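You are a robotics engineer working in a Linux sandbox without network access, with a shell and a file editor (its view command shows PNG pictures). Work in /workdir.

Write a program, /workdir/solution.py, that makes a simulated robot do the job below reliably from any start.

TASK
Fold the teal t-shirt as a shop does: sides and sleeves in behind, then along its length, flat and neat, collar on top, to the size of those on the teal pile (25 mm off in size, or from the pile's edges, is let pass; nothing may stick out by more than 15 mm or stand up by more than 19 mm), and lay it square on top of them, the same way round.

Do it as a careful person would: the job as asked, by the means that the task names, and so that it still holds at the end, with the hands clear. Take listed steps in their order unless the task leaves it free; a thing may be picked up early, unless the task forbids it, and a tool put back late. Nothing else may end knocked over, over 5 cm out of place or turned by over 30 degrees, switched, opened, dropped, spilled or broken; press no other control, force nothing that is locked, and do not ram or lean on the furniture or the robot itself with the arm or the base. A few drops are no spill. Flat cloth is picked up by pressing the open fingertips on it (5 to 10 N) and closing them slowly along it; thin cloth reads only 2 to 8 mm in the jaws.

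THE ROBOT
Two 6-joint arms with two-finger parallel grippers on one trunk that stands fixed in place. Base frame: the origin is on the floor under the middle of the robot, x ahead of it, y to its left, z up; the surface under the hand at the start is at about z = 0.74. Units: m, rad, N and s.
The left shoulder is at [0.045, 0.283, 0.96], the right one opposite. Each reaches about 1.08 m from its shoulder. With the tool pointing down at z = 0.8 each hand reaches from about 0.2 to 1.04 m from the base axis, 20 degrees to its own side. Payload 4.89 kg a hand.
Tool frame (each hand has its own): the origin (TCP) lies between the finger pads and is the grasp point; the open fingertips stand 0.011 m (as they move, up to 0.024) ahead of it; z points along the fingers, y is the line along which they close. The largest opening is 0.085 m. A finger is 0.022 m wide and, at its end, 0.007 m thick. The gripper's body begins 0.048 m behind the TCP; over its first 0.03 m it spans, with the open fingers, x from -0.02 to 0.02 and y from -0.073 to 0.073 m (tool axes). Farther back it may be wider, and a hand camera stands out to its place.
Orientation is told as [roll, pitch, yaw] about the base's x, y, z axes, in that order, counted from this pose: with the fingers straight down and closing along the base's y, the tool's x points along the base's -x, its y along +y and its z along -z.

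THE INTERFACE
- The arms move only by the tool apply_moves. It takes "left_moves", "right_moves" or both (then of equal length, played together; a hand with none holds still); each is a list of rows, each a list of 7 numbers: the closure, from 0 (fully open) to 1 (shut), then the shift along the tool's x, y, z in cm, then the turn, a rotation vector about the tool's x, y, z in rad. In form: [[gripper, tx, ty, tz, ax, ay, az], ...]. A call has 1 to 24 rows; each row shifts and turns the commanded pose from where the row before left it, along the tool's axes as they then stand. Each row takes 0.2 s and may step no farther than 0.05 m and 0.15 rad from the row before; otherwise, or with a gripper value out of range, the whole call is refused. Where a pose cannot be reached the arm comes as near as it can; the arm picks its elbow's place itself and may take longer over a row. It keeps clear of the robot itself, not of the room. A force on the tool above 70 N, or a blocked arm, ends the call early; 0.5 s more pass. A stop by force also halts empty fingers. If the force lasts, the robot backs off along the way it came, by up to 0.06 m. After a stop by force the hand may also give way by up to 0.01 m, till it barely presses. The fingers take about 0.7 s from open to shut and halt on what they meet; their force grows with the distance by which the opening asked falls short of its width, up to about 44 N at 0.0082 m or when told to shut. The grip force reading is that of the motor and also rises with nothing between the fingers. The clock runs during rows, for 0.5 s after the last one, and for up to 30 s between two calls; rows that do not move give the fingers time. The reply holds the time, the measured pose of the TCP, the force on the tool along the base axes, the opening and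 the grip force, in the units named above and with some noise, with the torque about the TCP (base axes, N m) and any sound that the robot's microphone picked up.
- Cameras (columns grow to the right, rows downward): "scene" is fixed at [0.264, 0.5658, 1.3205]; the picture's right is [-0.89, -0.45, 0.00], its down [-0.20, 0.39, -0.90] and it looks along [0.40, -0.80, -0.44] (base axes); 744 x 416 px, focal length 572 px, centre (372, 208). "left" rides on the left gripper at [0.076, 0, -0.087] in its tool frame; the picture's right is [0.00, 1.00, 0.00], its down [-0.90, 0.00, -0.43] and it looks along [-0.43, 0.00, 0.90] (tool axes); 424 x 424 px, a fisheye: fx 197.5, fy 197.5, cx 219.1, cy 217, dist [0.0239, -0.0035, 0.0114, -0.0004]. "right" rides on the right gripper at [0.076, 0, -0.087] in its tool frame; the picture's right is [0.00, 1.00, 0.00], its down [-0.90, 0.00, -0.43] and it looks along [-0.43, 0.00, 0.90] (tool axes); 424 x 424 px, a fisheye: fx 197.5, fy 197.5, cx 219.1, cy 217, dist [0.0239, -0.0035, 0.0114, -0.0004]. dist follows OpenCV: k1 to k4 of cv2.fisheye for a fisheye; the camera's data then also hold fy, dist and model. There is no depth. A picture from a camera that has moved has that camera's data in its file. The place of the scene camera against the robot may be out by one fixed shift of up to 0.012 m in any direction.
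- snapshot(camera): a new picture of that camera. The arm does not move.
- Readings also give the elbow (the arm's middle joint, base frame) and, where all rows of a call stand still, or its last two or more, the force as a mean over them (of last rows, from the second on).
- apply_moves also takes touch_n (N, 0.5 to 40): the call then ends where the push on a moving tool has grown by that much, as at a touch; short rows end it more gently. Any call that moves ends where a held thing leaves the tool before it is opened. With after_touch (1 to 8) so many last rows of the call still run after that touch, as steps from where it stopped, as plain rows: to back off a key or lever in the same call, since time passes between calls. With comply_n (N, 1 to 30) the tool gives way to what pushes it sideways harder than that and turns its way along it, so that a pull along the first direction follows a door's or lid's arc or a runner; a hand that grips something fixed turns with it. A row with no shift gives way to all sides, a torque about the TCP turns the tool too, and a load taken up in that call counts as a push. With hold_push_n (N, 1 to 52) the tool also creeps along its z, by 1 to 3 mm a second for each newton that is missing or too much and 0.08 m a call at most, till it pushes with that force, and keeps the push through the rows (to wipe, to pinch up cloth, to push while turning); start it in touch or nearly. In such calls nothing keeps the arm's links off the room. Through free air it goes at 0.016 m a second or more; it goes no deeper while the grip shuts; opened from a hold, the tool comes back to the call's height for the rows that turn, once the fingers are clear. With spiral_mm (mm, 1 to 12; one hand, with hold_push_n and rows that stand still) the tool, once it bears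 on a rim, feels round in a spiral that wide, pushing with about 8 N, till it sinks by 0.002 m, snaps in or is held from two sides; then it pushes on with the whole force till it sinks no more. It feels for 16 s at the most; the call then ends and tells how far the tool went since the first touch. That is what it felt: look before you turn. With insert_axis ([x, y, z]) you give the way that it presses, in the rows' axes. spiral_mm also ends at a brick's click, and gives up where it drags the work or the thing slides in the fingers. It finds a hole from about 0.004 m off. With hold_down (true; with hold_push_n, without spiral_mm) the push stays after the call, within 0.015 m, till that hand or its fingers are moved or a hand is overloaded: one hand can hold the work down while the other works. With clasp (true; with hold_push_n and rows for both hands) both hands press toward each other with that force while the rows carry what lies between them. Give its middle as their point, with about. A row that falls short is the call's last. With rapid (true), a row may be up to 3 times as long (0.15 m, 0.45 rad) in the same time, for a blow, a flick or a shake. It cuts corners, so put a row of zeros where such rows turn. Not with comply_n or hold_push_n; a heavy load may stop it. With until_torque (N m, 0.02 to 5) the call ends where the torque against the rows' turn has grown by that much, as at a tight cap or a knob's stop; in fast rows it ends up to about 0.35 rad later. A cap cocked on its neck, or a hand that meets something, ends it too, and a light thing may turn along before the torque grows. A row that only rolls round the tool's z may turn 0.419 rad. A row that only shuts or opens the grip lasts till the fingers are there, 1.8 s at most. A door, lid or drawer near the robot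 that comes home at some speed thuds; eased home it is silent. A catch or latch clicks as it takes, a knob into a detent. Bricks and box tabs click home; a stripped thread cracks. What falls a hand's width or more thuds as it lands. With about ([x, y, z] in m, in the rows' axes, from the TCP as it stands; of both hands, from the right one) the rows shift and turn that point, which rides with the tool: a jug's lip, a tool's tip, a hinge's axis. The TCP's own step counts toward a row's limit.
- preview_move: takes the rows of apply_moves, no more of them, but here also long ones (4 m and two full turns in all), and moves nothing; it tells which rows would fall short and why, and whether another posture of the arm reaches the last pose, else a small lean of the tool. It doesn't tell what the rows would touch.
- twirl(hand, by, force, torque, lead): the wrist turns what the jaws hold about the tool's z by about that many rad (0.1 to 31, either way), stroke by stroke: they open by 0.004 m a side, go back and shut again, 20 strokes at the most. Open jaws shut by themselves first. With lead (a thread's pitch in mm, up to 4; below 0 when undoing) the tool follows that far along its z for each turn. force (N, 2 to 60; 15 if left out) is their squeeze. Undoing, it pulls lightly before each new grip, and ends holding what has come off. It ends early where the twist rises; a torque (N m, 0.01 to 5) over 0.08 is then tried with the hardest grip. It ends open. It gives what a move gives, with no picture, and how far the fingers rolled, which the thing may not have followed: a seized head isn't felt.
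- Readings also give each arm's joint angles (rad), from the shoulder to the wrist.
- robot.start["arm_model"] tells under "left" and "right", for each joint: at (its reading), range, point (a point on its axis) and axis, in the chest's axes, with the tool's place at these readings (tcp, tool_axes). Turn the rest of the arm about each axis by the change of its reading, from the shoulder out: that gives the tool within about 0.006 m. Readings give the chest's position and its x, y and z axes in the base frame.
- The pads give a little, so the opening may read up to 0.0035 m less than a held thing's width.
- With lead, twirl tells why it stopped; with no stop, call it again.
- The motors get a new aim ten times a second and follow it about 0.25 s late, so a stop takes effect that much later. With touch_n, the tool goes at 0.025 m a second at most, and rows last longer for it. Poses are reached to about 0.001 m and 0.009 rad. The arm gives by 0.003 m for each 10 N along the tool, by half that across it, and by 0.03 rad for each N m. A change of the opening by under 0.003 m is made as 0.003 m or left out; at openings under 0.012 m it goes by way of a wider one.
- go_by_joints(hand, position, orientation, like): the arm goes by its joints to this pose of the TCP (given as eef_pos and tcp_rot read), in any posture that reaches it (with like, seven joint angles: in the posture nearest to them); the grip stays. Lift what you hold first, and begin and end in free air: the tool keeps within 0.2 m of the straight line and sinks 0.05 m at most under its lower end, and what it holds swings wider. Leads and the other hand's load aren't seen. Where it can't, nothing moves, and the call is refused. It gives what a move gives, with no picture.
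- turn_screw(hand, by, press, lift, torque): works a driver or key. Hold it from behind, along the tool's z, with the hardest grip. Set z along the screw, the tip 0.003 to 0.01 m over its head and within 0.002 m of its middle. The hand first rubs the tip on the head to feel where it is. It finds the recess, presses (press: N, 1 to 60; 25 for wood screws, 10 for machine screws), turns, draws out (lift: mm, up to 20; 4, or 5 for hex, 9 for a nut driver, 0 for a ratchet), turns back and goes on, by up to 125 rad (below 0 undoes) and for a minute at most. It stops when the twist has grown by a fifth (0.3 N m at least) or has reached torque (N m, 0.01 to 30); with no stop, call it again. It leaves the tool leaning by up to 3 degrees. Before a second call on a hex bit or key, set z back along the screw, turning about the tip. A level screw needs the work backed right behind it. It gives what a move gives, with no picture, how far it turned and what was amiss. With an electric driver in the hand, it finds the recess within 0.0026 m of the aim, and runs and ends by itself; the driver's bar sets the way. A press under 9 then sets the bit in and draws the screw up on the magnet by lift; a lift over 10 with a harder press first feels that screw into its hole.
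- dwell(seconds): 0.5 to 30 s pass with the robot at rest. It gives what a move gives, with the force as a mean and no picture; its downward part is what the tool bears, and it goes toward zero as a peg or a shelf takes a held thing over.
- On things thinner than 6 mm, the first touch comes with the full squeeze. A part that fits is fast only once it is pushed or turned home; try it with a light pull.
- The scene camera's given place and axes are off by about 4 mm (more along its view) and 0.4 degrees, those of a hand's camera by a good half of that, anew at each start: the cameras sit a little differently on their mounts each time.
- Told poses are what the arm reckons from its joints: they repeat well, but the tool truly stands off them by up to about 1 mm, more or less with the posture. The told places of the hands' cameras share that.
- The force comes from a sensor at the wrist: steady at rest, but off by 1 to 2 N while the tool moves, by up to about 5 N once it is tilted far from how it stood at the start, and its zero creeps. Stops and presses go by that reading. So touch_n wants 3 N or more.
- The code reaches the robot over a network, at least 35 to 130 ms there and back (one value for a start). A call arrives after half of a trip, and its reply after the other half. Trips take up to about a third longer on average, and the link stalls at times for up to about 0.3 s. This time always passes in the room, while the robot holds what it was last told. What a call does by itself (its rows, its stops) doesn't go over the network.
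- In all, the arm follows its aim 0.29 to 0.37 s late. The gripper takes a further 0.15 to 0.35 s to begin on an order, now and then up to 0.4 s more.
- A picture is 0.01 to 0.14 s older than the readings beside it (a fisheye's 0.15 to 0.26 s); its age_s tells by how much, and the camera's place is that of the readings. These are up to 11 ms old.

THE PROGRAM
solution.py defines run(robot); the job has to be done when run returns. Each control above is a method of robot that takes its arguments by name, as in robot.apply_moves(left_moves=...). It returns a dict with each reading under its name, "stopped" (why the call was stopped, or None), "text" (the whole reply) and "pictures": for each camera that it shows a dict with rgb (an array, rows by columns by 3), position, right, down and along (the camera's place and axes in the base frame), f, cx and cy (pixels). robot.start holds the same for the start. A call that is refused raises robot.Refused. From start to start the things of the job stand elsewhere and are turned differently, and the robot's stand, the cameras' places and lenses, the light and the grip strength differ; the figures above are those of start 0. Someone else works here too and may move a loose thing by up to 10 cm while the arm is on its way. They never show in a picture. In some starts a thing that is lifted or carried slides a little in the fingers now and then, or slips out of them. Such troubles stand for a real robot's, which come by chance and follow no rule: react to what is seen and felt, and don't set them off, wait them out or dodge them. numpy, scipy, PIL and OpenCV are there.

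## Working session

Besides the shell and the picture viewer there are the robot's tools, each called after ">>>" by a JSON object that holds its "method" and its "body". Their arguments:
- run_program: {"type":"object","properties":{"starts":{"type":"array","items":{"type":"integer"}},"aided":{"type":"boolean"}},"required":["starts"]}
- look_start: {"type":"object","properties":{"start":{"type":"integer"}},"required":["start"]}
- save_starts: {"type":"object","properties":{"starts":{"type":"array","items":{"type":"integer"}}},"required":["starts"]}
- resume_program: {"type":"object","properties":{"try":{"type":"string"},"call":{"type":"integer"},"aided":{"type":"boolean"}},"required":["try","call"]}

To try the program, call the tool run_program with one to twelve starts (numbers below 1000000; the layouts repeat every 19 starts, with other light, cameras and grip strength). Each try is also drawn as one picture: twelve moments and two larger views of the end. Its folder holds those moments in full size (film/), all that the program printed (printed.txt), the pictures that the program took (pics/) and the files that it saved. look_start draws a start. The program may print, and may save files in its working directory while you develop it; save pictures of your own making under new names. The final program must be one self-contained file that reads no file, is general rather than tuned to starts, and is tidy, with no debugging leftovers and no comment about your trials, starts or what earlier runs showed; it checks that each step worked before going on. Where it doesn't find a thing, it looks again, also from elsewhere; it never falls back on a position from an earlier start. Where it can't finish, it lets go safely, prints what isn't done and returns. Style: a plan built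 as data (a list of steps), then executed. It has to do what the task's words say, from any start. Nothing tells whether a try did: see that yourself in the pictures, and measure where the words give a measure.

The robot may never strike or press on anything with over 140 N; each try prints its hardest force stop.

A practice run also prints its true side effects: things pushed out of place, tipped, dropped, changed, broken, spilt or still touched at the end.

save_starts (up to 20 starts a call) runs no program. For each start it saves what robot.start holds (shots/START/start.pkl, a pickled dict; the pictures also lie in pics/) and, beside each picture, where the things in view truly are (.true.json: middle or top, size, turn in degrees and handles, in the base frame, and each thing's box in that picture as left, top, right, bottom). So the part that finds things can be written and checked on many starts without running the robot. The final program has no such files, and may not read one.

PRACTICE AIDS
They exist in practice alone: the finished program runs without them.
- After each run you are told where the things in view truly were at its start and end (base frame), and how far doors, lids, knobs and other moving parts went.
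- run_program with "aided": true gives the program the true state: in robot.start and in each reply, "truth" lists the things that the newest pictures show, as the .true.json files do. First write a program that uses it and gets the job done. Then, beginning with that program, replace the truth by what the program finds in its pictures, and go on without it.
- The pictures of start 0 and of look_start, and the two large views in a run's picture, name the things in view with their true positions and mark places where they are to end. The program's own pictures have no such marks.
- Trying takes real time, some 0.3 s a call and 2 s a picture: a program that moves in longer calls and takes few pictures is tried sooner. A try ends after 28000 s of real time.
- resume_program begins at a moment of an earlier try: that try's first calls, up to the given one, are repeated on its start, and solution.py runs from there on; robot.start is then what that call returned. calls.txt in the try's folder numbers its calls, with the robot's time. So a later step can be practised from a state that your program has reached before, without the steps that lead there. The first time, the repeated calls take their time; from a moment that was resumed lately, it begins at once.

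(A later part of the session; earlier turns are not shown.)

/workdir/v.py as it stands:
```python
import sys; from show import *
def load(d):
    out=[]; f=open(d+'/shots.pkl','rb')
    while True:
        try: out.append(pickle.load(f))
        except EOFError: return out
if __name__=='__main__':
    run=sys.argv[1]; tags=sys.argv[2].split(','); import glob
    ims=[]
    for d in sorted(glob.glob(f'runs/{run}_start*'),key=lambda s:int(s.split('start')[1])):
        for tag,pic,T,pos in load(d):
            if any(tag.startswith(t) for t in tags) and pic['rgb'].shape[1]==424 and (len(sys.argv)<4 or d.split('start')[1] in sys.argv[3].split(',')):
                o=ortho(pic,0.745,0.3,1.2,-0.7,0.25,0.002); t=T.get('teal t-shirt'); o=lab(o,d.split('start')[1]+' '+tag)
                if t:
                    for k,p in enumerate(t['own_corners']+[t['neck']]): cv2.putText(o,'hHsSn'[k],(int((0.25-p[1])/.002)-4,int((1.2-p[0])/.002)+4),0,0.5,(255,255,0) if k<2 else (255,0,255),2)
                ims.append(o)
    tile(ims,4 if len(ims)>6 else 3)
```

View /workdir/tmp/a.png

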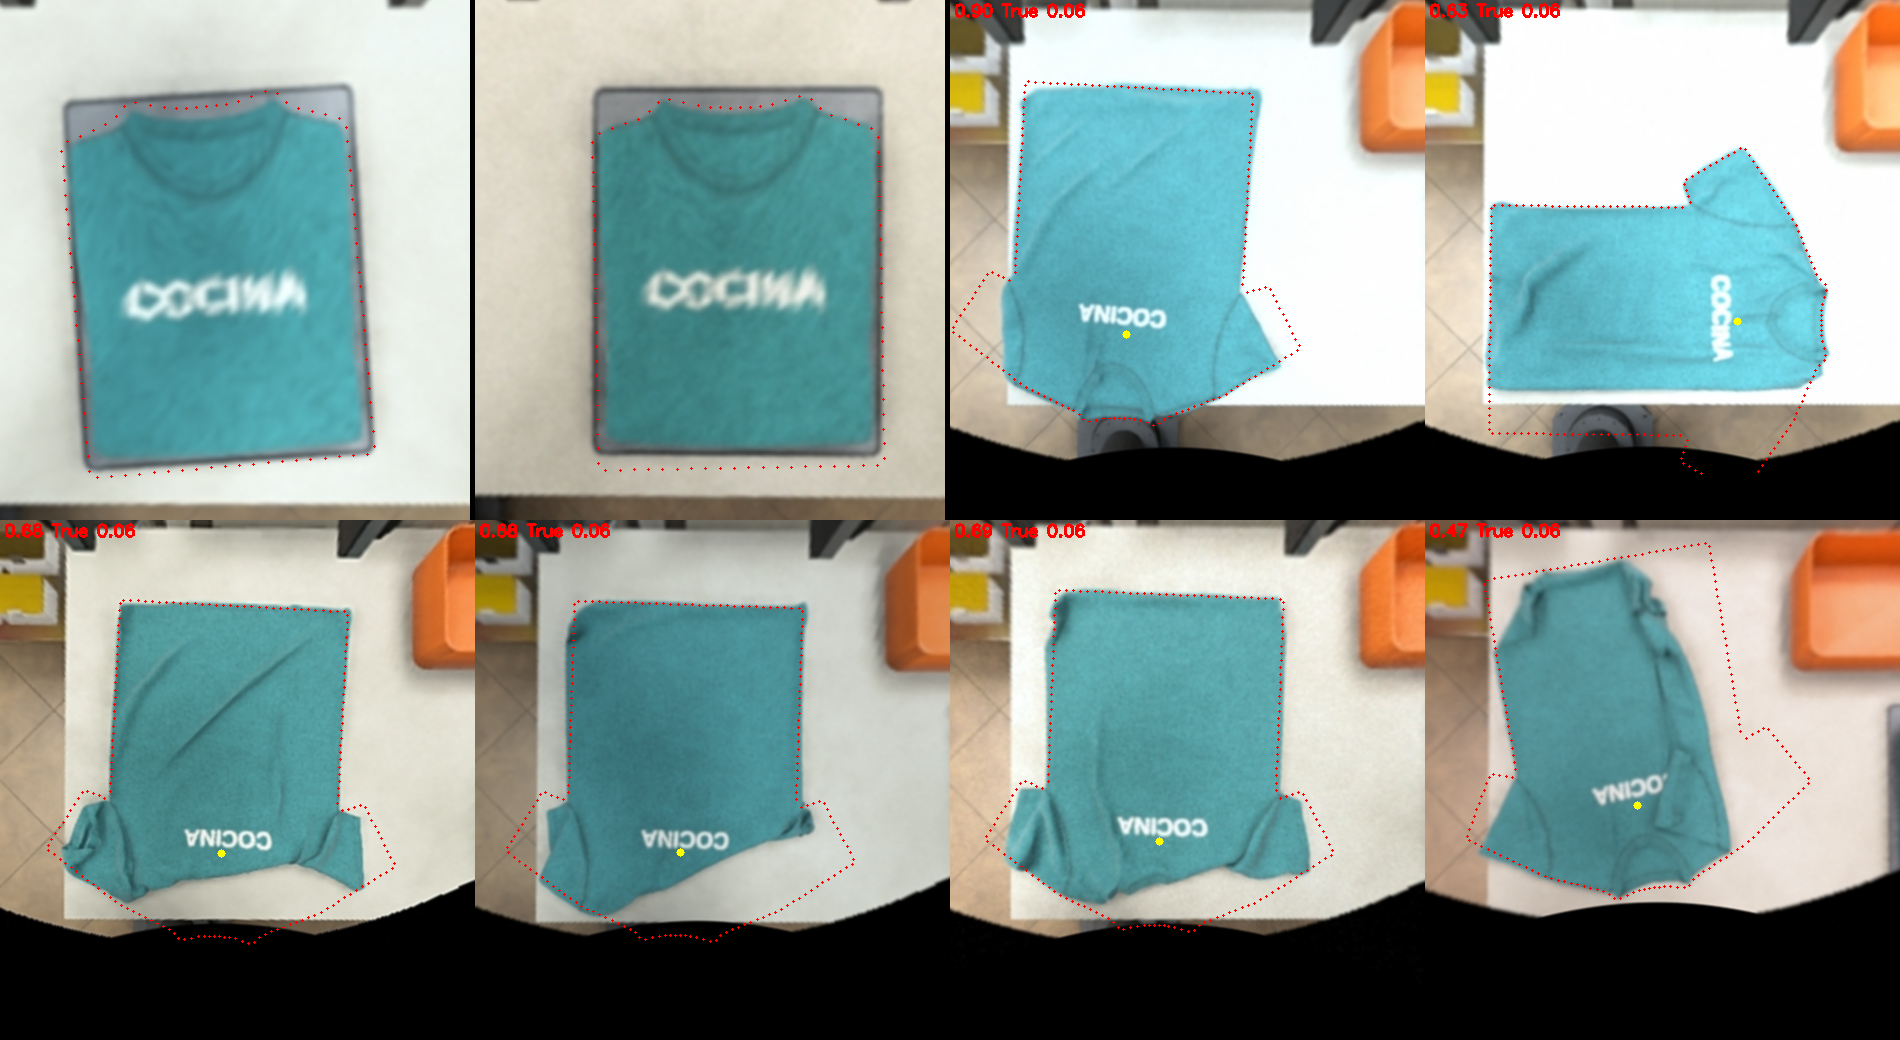

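```bash
cd /workdir; ls; ls fin; cat fin/a_geom.py fin/b_arms.py
```

```text
fin
mock.py
mock0.py
pics
q.py
runs
shots
show.py
solution.py
src
start0
t1.py
t2.py
tmp
v.py
w.py
a_geom.py
b_arms.py
c_sight.py
"""Folds the teal t-shirt as a shop does and lays it on the teal pile.

The shirt is taken from the basket, shaken out with both hands and laid flat, face up.  Each side
is tucked in behind by lifting the shirt along the fold and laying it down again.  The strip is
then lifted across its length and laid on the pile.  The basket and the tray under the pile are
slid about to make room and to bring the pile within reach of both hands, and are put back.
"""
from collections import namedtuple

import cv2
import numpy as np
from scipy.spatial.transform import Rotation

HANDS = ("left", "right")
OTHER = {"left": "right", "right": "left"}
SIDE = {"left": 1.0, "right": -1.0}
UP = np.array([0.0, 0.0, 1.0])
FINGERS_DOWN = np.diag([-1.0, 1.0, -1.0])
OPEN = 0.085
CAMERA_BEHIND = 0.076

TABLE = 0.74
TABLE_NEAR, TABLE_LEFT = 0.39, 0.125
TRAY_SIZE, TRAY_TOP = np.array([0.402, 0.315]), TABLE + 0.01
PILE_SIZE, PILE_TOP = np.array([0.372, 0.286]), TABLE + 0.043
BASKET_SIZE, BASKET_TOP = np.array([0.29, 0.22]), TABLE + 0.085


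class Setback(Exception):
    """A step did not work."""


def expect(condition, complaint):
    if not condition:
        raise Setback(complaint)


# ---------------------------------------------------------------- geometry

def norm(v):
    return np.linalg.norm(v, axis=-1)


def unit(v):
    return np.asarray(v, float) / (norm(v) + 1e-12)


def heading(angle):
    return np.array([np.cos(angle), np.sin(angle)])


def angle_of(v):
    return float(np.arctan2(v[1], v[0]))


def left_of(v):
    return np.array([-v[1], v[0]])


def wrap(angle, period=2 * np.pi):
    return (angle + period / 2) % period - period / 2


def at(xy, z):
    return np.array([xy[0], xy[1], z], float)


class Frame:
    """A place and a heading on the table: u runs along the heading, v to its left."""

    def __init__(self, origin, angle):
        self.origin, self.angle = np.asarray(origin, float)[:2], float(angle)
        self.axes = np.stack([heading(angle), left_of(heading(angle))])

    def xy(self, uv):
        return self.origin + np.asarray(uv, float) @ self.axes

    def uv(self, xy):
        return (np.asarray(xy, float)[..., :2] - self.origin) @ self.axes.T

    def near(self, other, distance, angle):
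        return norm(self.origin - other.origin) < distance and abs(wrap(self.angle - other.angle)) < angle


# ---------------------------------------------------------------- arms

def tool(yaw, lean=(0.0, 0.0)):
    """Fingers down and turned by yaw, then leant so that they point along the level vector `lean` (rad)."""
    return (Rotation.from_rotvec(-at(left_of(lean), 0.0)) * Rotation.from_rotvec(yaw * UP)).as_matrix() @ FINGERS_DOWN


def tip_ahead(gap):
    """How far the fingertips, which swing on links, stand ahead of the TCP at this opening."""
    return np.sqrt(0.0572 ** 2 - (gap / 2 - 0.0053) ** 2) - 0.0332


# Where a hand is to be at the end of a leg: the place of its fingertips, their gap, its yaw and its
# lean.  What is left out stays as it is; unless `exact`, the hand leans further if the reach needs it.
To = namedtuple("To", "tip gap yaw lean exact", defaults=(None, None, None, (0.0, 0.0), False))
STILL = {"right": To(), "rows": 2}


class Arm:
    """One arm: its commanded pose and what it can reach."""

    def __init__(self, name, start):
        model = start["arm_model"][name]
        joints = np.array(model["point"]) + start["chest position"]
        tcp = np.array(model["tcp"]) + start["chest position"]
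        normal = unit(model["axis"][1])
        flat = joints - np.outer(joints @ normal, normal)
        self.name = name
        self.base = joints[0]
        self.span = norm(flat[3] - flat[1]) + norm(flat[4] - flat[3])
        self.offset = (joints[5] - joints[0]) @ normal
        self.wrist = abs((joints[6] - joints[5]) @ model["axis"][5])
        self.hand = abs((tcp - joints[5]) @ model["axis"][6])
        self.gap, self.yaw = OPEN, 0.0
        self.sync(start)

    def sync(self, reading):
        self.pos = np.array(reading[self.name + "_eef_pos"], float)
        turn = Rotation.from_euler("xyz", reading[self.name + "_tcp_rot"])
        self.rot = turn.as_matrix() @ FINGERS_DOWN
        self.yaw += wrap(2 * np.arctan2(*turn.as_quat()[2:]) - self.yaw)

    @property
    def tip(self):
        return self.pos + tip_ahead(self.gap) * self.rot[:, 2]

    @property
    def lean(self):
        return unit(self.rot[:2, 2]) * np.arccos(np.clip(-self.rot[2, 2], -1.0, 1.0))

    def shifted(self, by, gap=None):
        return To(self.tip + by, gap, self.yaw, self.lean, True)

    def bearing(self, point):
        return angle_of(np.asarray(point)[:2] - self.base[:2])

    def slack(self, tip, rot):
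        """By how much the arm is longer than this pose needs."""
        centre = tip - (self.hand + 0.02) * rot[:, 2] - self.base
        plane = angle_of(centre) - np.arcsin(np.clip(self.offset / norm(centre[:2]), -1.0, 1.0))
        normal = at(left_of(heading(plane)), 0.0)
        return self.span - norm(centre - self.offset * normal - self.wrist * unit(np.cross(rot[:, 2], normal)))

    def within_reach(self, tip, yaw, lean):
        """The tool with the least further lean that reaches this place with ease."""
        options = []
        for more in np.arange(0.0, 1.9, 0.05):
            rot = tool(yaw, np.asarray(lean) + more * heading(self.bearing(tip)))
            options.append((self.slack(tip, rot), rot))
            if options[-1][0] > 0.016:
                break
        return max(options, key=lambda option: option[0])[1]

    def level(self, point, closing):
        """Yaw and lean that set both fingertips on the table, closing along `closing` as nearly as the reach allows."""
        bearing = self.bearing(point)
        wanted = bearing + wrap(angle_of(closing) - np.pi / 2 - bearing, np.pi)
        options = [(lean + abs(yaw - wanted) / 2, yaw, lean)
                   for yaw in np.linspace(wanted, bearing, 6) for lean in np.arange(0.0, 0.76, 0.05)]
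        for _, yaw, lean in sorted(options):
            if self.slack(at(point, TABLE), tool(yaw, lean * heading(yaw))) > 0.008:
                return yaw, lean
        return bearing, 0.75

    def aim(self, to):
        """Takes this aim as the commanded pose."""
        self.gap = self.gap if to.gap is None else to.gap
        if to.tip is not None:
            tip = np.asarray(to.tip, float)
            self.yaw = self.yaw if to.yaw is None else to.yaw
            self.rot = tool(self.yaw, to.lean) if to.exact else self.within_reach(tip, self.yaw, to.lean)
            self.pos = tip - tip_ahead(self.gap) * self.rot[:, 2]


class Rig:
    """Both arms.  A leg is a dict with a `To` for each hand that moves, and with `step` (m a row) or `rows`."""

    def __init__(self, robot):
        self.robot = robot
        self.reading = robot.start
        self.arms = {name: Arm(name, robot.start) for name in HANDS}

    def rows(self, leg, whole=False):
        starts, count = {}, leg.get("rows", 1)
        for name, arm in self.arms.items():
            pos, rot = arm.pos, arm.rot
            arm.aim(leg.get(name, To()))
            shift, turn = arm.pos - pos, Rotation.from_matrix(rot.T @ arm.rot).as_rotvec()
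            starts[name] = rot, shift, turn
            count = max(count, int(np.ceil(max(norm(shift) / leg.get("step", 0.13), norm(turn) / 0.4) - 1e-6)))
        count = 1 if whole else count
        rows = {}
        for name, (rot, shift, turn) in starts.items():
            axes = rot @ Rotation.from_rotvec(np.outer(np.arange(count) / count, turn)).as_matrix()
            closure = float(np.clip(1 - self.arms[name].gap / OPEN, 0.0, 1.0))
            rows[name] = [[closure, *(100 * shift @ a / count).tolist(), *(turn / count).tolist()] for a in axes]
        return rows

    def play(self, *legs, **options):
        """Plays the legs in as few calls as possible; tells whether the hands got to their end."""
        used = [name for name in HANDS if any(name in leg for leg in legs)]
        parts = [self.rows(leg) for leg in legs]
        rows = {name: [row for part in parts for row in part[name]] for name in used}
        arrived = True
        for first in range(0, len(rows[used[0]]), 24):
            batch = {name + "_moves": rows[name][first:first + 24] for name in used}
            sizes = np.concatenate(list(batch.values()))
            rapid = bool(norm(sizes[:, 1:4]).max() > 4.95 or norm(sizes[:, 4:]).max() > 0.149)
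            self.reading = self.robot.apply_moves(**batch, **options, **({"rapid": True} if rapid else {}))
            arrived = not self.reading["stopped"] and "short" not in self.reading["text"]
            if not arrived:
                break
        arrived = arrived and all(norm(self.reading[name + "_eef_pos"] - self.arms[name].pos) < 0.015 for name in used)
        if not arrived:
            for name in used:
                self.arms[name].sync(self.reading)
        return arrived

    def move(self, *legs, **options):
        expect(self.play(*legs, **options), "a move was stopped or fell short")

    def reaches(self, *legs):
        """Whether the arms could play the legs, clear of each other."""
        kept = {name: dict(vars(arm)) for name, arm in self.arms.items()}
        parts = [self.rows(leg, whole=True) for leg in legs]
        for name, arm in self.arms.items():
            vars(arm).update(kept[name])
        reply = self.robot.preview_move(**{name + "_moves": [part[name][0] for part in parts] for name in HANDS})
        return "fall short" not in reply["text"]

    def holds(self, name):
        return self.arms[name].gap == 0.0 and self.reading[name + "_finger_gap"] > 0.0007

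    def carry(self, *legs):
        """Moves, and checks that each shut hand still holds its thing."""
        self.move(*legs)
        expect(all(self.holds(name) for name in HANDS if self.arms[name].gap == 0.0), "a hand lost its hold")

    def pinch(self, spots, gap=0.05, thickness=0.0):
        """Presses the open fingertips on the cloth and shuts them along it.

        `spots` gives for each hand a point and a list of (yaw, lean), best first.
        """
        for choice in range(max(len(ways) for _, ways in spots.values())):
            legs = [{} for _ in range(5)]
            for name, (point, ways) in spots.items():
                yaw, lean = ways[min(choice, len(ways) - 1)]
                z = TABLE - 0.0003 + thickness + 0.009 * np.sin(abs(lean))
                for leg, (above, opening) in zip(legs, ((0.08, gap), (0.015, gap), (0, gap), (0, gap / 2), (0, 0.0))):
                    leg[name] = To(at(point, z + above), opening, yaw, lean * heading(yaw), above < 0.05)
            if self.reaches(*legs[:3]):
                self.move(*legs)
                expect(all(self.holds(name) for name in spots), "a pinch took no cloth")
                return
        raise Setback("the cloth lies out of reach")

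    def let_go(self, *names):
        self.move({name: To(gap=0.025) for name in names})
        self.move({name: self.arms[name].shifted(0.04 * UP - 0.02 * self.arms[name].rot[:, 2]) for name in names}
                  | {"step": 0.03})


class Bar:
    """Both hands as the ends of a bar.  At angle 0 it lies across the table with the left hand on the left."""

    def __init__(self, rig):
        self.rig = rig
        left, right = (rig.arms[name].tip for name in HANDS)
        self.centre = (left + right)[:2] / 2
        self.width = norm(left - right)
        self.angle = wrap(angle_of(left - right) - np.pi / 2)
        self.twist = {name: rig.arms[name].yaw - self.angle for name in HANDS}
        self.inward = {name: 0.0 for name in HANDS}

    def to(self, centre, z, angle=0.0, lean=0.0, step=0.05):
        frame = Frame(centre, angle)
        return {name: To(at(frame.xy((0.0, SIDE[name] * self.width / 2)), z), None, angle + self.twist[name],
                         np.array([lean, -SIDE[name] * self.inward[name]]) @ frame.axes)
                for name in HANDS} | {"step": step}

    def stretch(self, most, ease):
        """Draws the hands apart till the cloth pulls; from then on they keep `ease` closer than that."""
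        left, right = (self.rig.arms[name] for name in HANDS)
        apart = unit(left.tip - right.tip) * most / 2
        self.rig.play({"left": left.shifted(apart), "right": right.shifted(-apart), "step": 0.01}, touch_n=4.0)
        expect(all(self.rig.holds(name) for name in HANDS), "a hand lost its hold")
        self.width = norm(left.tip - right.tip) - ease
```

```bash
cd /workdir; cat fin/c_sight.py; cat t1.py t2.py
```

```text
# ---------------------------------------------------------------- sight

CELL = 0.002
MAP_CORNER, MAP_CELLS = np.array([0.16, -1.2]), (550, 760)

# The left half of the flat shirt's outline; u runs from the middle of the hem to the collar.
HEM = [(0.0, 0.0), (0.0, 0.228)]
FLANK = [(0.0, 0.228), (0.39, 0.228)]
SLEEVE = [(0.40, 0.232), (0.383, 0.28), (0.504, 0.35), (0.607, 0.2)]
SHOULDER = [(0.607, 0.2), (0.655, 0.09), (0.674, 0.072), (0.663, 0.03), (0.662, 0.0)]
SHIRT_LENGTH = 0.674
LOGO_AT = 0.495


def outline(left=(), right=()):
    """Points and outward normals along left-hand lines, and along the mirror images of others."""
    points, normals = [], []
    for side, lines in ((1.0, left), (-1.0, right)):
        for line in map(np.array, lines):
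            for a, b in zip(line, line[1:]):
                count = int(np.ceil(norm(b - a) / 0.015))
                points.extend((a + np.outer((np.arange(count) + 0.5) / count, b - a)) * [1.0, side])
                normals.extend([left_of(unit(b - a)) * [1.0, side]] * count)
    return np.array(points), np.array(normals)


def box_outline(size):
    u, v = size / 2
    half = [(-u, 0.0), (-u, v), (u, v), (u, 0.0)]
    return outline([half], [half])


def pile_outline():
    u, v = PILE_SIZE / 2
    half = [(-u, 0.0), (-u, v), (u - 0.037, v)] + [(u - SHIRT_LENGTH + a, b) for a, b in SHOULDER[1:]]
    return outline([half], [half])


def cells_of(xy):
    return np.rint((xy - MAP_CORNER) / CELL).astype(int)


def points_of(mask):
    return MAP_CORNER + CELL * np.argwhere(mask)


MAP_POINTS = points_of(np.ones(MAP_CELLS, bool))


def locate(image, shape, guesses, shift, turn, band):
    """The frame, within shift and turn of a guess, in which the outline best parts high cells from low ones.

    Also tells how well it does, from 0 to 1.  An edge counts if it is within about `band` of the outline.
    """
    values = cv2.GaussianBlur(image.astype(np.float32), (0, 0), band / CELL / 2).ravel()
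    points, normals = shape
    stride = np.array([MAP_CELLS[1], 1])

    def search(guess, shift, turn, step):
        count, size = int(np.ceil(shift / step)), max(1, round(step / CELL))
        moves = size * np.mgrid[-count:count + 1, -count:count + 1].reshape(2, -1).T
        pivot, best = points.mean(0), (-1.0, guess)
        for angle in guess.angle + np.linspace(-turn, turn, 2 * int(np.ceil(turn * 0.2 / step)) + 1):
            frame = Frame(Frame(guess.xy(pivot), angle).xy(-pivot), angle)
            inner, outer = (values.take((moves @ stride)[:, None] + cells_of(frame.xy(points + out * normals)) @ stride,
                                        mode="clip") for out in (-band, band))
            scores = (inner - outer).mean(1)
            if scores.max() > best[0]:
                best = float(scores.max()), Frame(frame.origin + CELL * moves[scores.argmax()], angle)
        return best

    step = CELL * max(2, round(0.7 * band / CELL))
    rough = max((search(guess, shift, turn, step) for guess in guesses), key=lambda found: found[0],
                default=(0.0, None))[1]
    return (None, 0.0) if rough is None else search(rough, step, step / 0.2, CELL)[::-1]


def blobs(mask, least=0.01):
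    """The connected parts of a mask that cover at least that many square metres, filled, the largest first."""
    contours, _ = cv2.findContours(mask.astype(np.uint8), cv2.RETR_EXTERNAL, cv2.CHAIN_APPROX_NONE)
    contours = sorted((c for c in contours if cv2.contourArea(c) * CELL ** 2 > least), key=cv2.contourArea)
    return [cv2.drawContours(np.zeros(MAP_CELLS, np.uint8), [c], 0, 1, -1) > 0 for c in contours[::-1]]


def covered_by(frame, size):
    return np.all(np.abs(frame.uv(MAP_POINTS)) < np.asarray(size) / 2, axis=1).reshape(MAP_CELLS)


class View:
    """A picture of a hand's fisheye camera, read as a map of the table at any height."""

    def __init__(self, picture):
        self.picture = picture

    def sample(self, points):
        """The colours that the camera saw toward a grid of points."""
        p = self.picture
        rays = (points - p["position"]).astype(np.float32)
        x, y, z = (rays @ np.asarray(p[axis], np.float32) for axis in ("right", "down", "along"))
        radius = np.hypot(x, y) + 1e-9
        off_axis = np.arctan2(radius, z)
        bent = off_axis * np.polyval(np.float32([*p["dist"][::-1], 1.0]), off_axis ** 2) / radius
        columns, rows = p["cx"] + p["f"] * bent * x, p["cy"] + p["fy"] * bent * y
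        return cv2.remap(p["rgb"], np.float32(columns), np.float32(rows), cv2.INTER_CUBIC).astype(np.float32)

    def colours(self, z):
        points = np.column_stack([MAP_POINTS, np.full(len(MAP_POINTS), z)]).reshape(*MAP_CELLS, 3)
        return cv2.split(cv2.GaussianBlur(self.sample(points), (0, 0), 0.8))

    def teal(self, z):
        r, g, b = self.colours(z)
        return (r < 0.76 * np.minimum(g, b)) & (g > 25) & (np.abs(g - b) < 0.3 * g)

    def basket(self, angle):
        r, g, b = self.colours(BASKET_TOP)
        hulls = np.zeros(MAP_CELLS, np.uint8)
        guesses = []
        for blob in blobs((r > 1.5 * g) & (r > 2.1 * b) & (r > 45), 0.008):
            cv2.fillConvexPoly(hulls, cv2.convexHull(cv2.findNonZero(blob.astype(np.uint8))), 1)
            points = points_of(blob)
            guesses.append(Frame((points.min(0) + points.max(0)) / 2, angle))
        frame, score = locate(hulls, box_outline(BASKET_SIZE), guesses, 0.06, 1.0, 0.008)
        return frame if score > 0.4 else None

    def pile(self, last=None, z=PILE_TOP - 0.004):
        teal = blobs(self.teal(z), 0.04)
        guesses = [Frame(points_of(blob).mean(0), 0.0) for blob in teal] + ([last] if last else [])
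        frame, score = locate(sum(teal, np.zeros(MAP_CELLS)), pile_outline(), guesses, 0.05, 0.8, 0.012)
        return frame if score > 0.45 else None

    def tray(self, pile):
        grey = sum(self.colours(TRAY_TOP))
        white = np.percentile(grey[covered_by(pile, TRAY_SIZE + 0.15)], 85)
        frame, score = locate(np.clip((0.85 - grey / white) / 0.2, 0.0, 1.0), box_outline(TRAY_SIZE),
                              [pile], 0.03, 0.1, 0.008)
        return frame if score > 0.3 else pile


class Cloth:
    """The shirt as one view shows it on the table, beside the tray."""

    def __init__(self, view, tray, z=TABLE + 0.006):
        teal = view.teal(z) & ~covered_by(tray, TRAY_SIZE + 0.01)
        found = [blob for blob in blobs(teal) if points_of(blob)[:, 0].max() > TABLE_NEAR]
        expect(found, "the shirt is not in view")
        self.mask = found[0]
        self.points = points_of(self.mask)
        self.centre = self.points.mean(0)
        self.print = points_of(self.mask & ~teal)

    def extreme(self, direction, near=None, within=0.08):
        points = self.points if near is None else self.points[norm(self.points - near) < within]
        expect(len(points) > 12, "a corner of the shirt is missing")
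        return points[np.argsort(-(points @ direction))[:12]].mean(0)

    def farthest(self, origin):
        return self.points[np.argsort(-norm(self.points - origin))[:8]].mean(0)

    def inward(self, point):
        return unit(self.points[norm(self.points - point) < 0.05].mean(0) - point)

    def span(self, frame, axis, offset):
        """From where to where the cloth covers the line that runs along one axis of the frame at this offset."""
        uv = frame.uv(self.points)
        along = uv[np.abs(uv[:, 1 - axis] - offset) < 0.004, axis]
        expect(len(along), "the shirt is not where it should be")
        return along.min(), along.max()

    def shows_logo(self, frame):
        return np.all(np.abs(frame.uv(self.print) - (LOGO_AT, 0.0)) < (0.07, 0.12), axis=1).sum() * CELL ** 2 > 0.0008

    def find(self, shape, angle, turn, shift=0.1):
        """Where a part of the shirt's outline lies, and how well it fits."""
        guess = Frame(self.centre - 0.36 * heading(angle), angle)
        return locate(self.mask, shape, [guess], shift, turn, 0.02)


import sys,time; sys.path.insert(0,'tmp'); from vis import *
from v import load; import pickle
e=[]
for k in range(1,13):
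    S=load(f'runs/004_start{k}')[0]; row=[]
    for p,T in S:
        T={t['name']:t for t in T}; v=View(p); t0=time.time(); f=v.pile(); t=v.tray(f) if f else None; b=v.basket(0.)
        for g,n in ((f,'folded teal t-shirt'),(t,'uniform tray'),(b,'laundry basket')):
            row.append('%4.0f %4.0f %4.1f'%(*(1000*(g.origin-T[n]['centre'][:2])),np.degrees(g.angle)-T[n]['yaw']-90) if g and n in T else str(g)[:6].ljust(14))
    p,T=S[0]; T={t['name']:t for t in T}; m=blobs(View(p).teal(0.85)&covered_by(View(p).basket(0.),BASKET_SIZE))[0]; d=cv2.distanceTransform(m.astype('u1'),cv2.DIST_L2,5); q=points_of(d>0.9*d.max()).mean(0)
    print(k,' | '.join(row),'%.2f'%(time.time()-t0),np.round(View(p).basket(0.).uv(q),3))
import sys,time; sys.path.insert(0,'tmp'); from vis import *
from v import load,tile,lab; import pickle
def draw(view,z,items,box=(0.25,1.2,-0.7,0.25),k=1):
    im=np.clip(cv2.merge(view.colours(z)),0,255).astype('u1'); im=cv2.resize(im,None,fx=k,fy=k,interpolation=cv2.INTER_CUBIC)
    for P,c in items:
        for i,j in np.rint(((np.atleast_2d(P)-MAP_CORNER)/CELL+0.5)*k-0.5).astype(int): cv2.circle(im,(int(j),int(i)),1 if len(np.atleast_2d(P))>4 else 4,c,-1)
    (i0,j0),(i1,j1)=cells_of(np.array([box[0],box[2]]))*k,cells_of(np.array([box[1],box[3]]))*k
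    return im[i0:i1,j0:j1][::-1,::-1]
if __name__=='__main__':
    ims=[]
    for k in (3,6):
        p,T=load(f'runs/004_start{k}')[0][1]; print([t for t in T if 'fold' in t['name']]); v=View(p); f=v.pile()
        ims.append(draw(v,0.779,[(f.xy(pile_outline()[0]),(255,0,0))],(0.4,0.92,-1.05,-0.58),2))
    whole=outline(*[[HEM,FLANK,SLEEVE,SHOULDER]]*2); far=Frame((0.6,-0.95),0)
    for d,tag,a in (('020_start2','flat',np.pi),('020_start2','tuckA',-np.pi/2),('007_start1','flat',np.pi),('007_start3','flat',np.pi),('007_start5','flat',np.pi),('010_start0','flat',np.pi)):
        p=[p for t,p,T,_ in load('runs/'+d) if t==tag and p['rgb'].shape[1]==424][0]; v=View(p); c=Cloth(v,far); t0=time.time(); f,s=c.find(outline(*[[HEM,FLANK,SHOULDER]]*2),a,0.5)
        ims.append(lab(draw(v,0.746,[(f.xy(whole[0]),(255,0,0)),(f.xy((LOGO_AT,0)),(255,255,0))]),'%.2f %s %.2f'%(s,c.shows_logo(f),time.time()-t0)))
    tile(ims,4)
```

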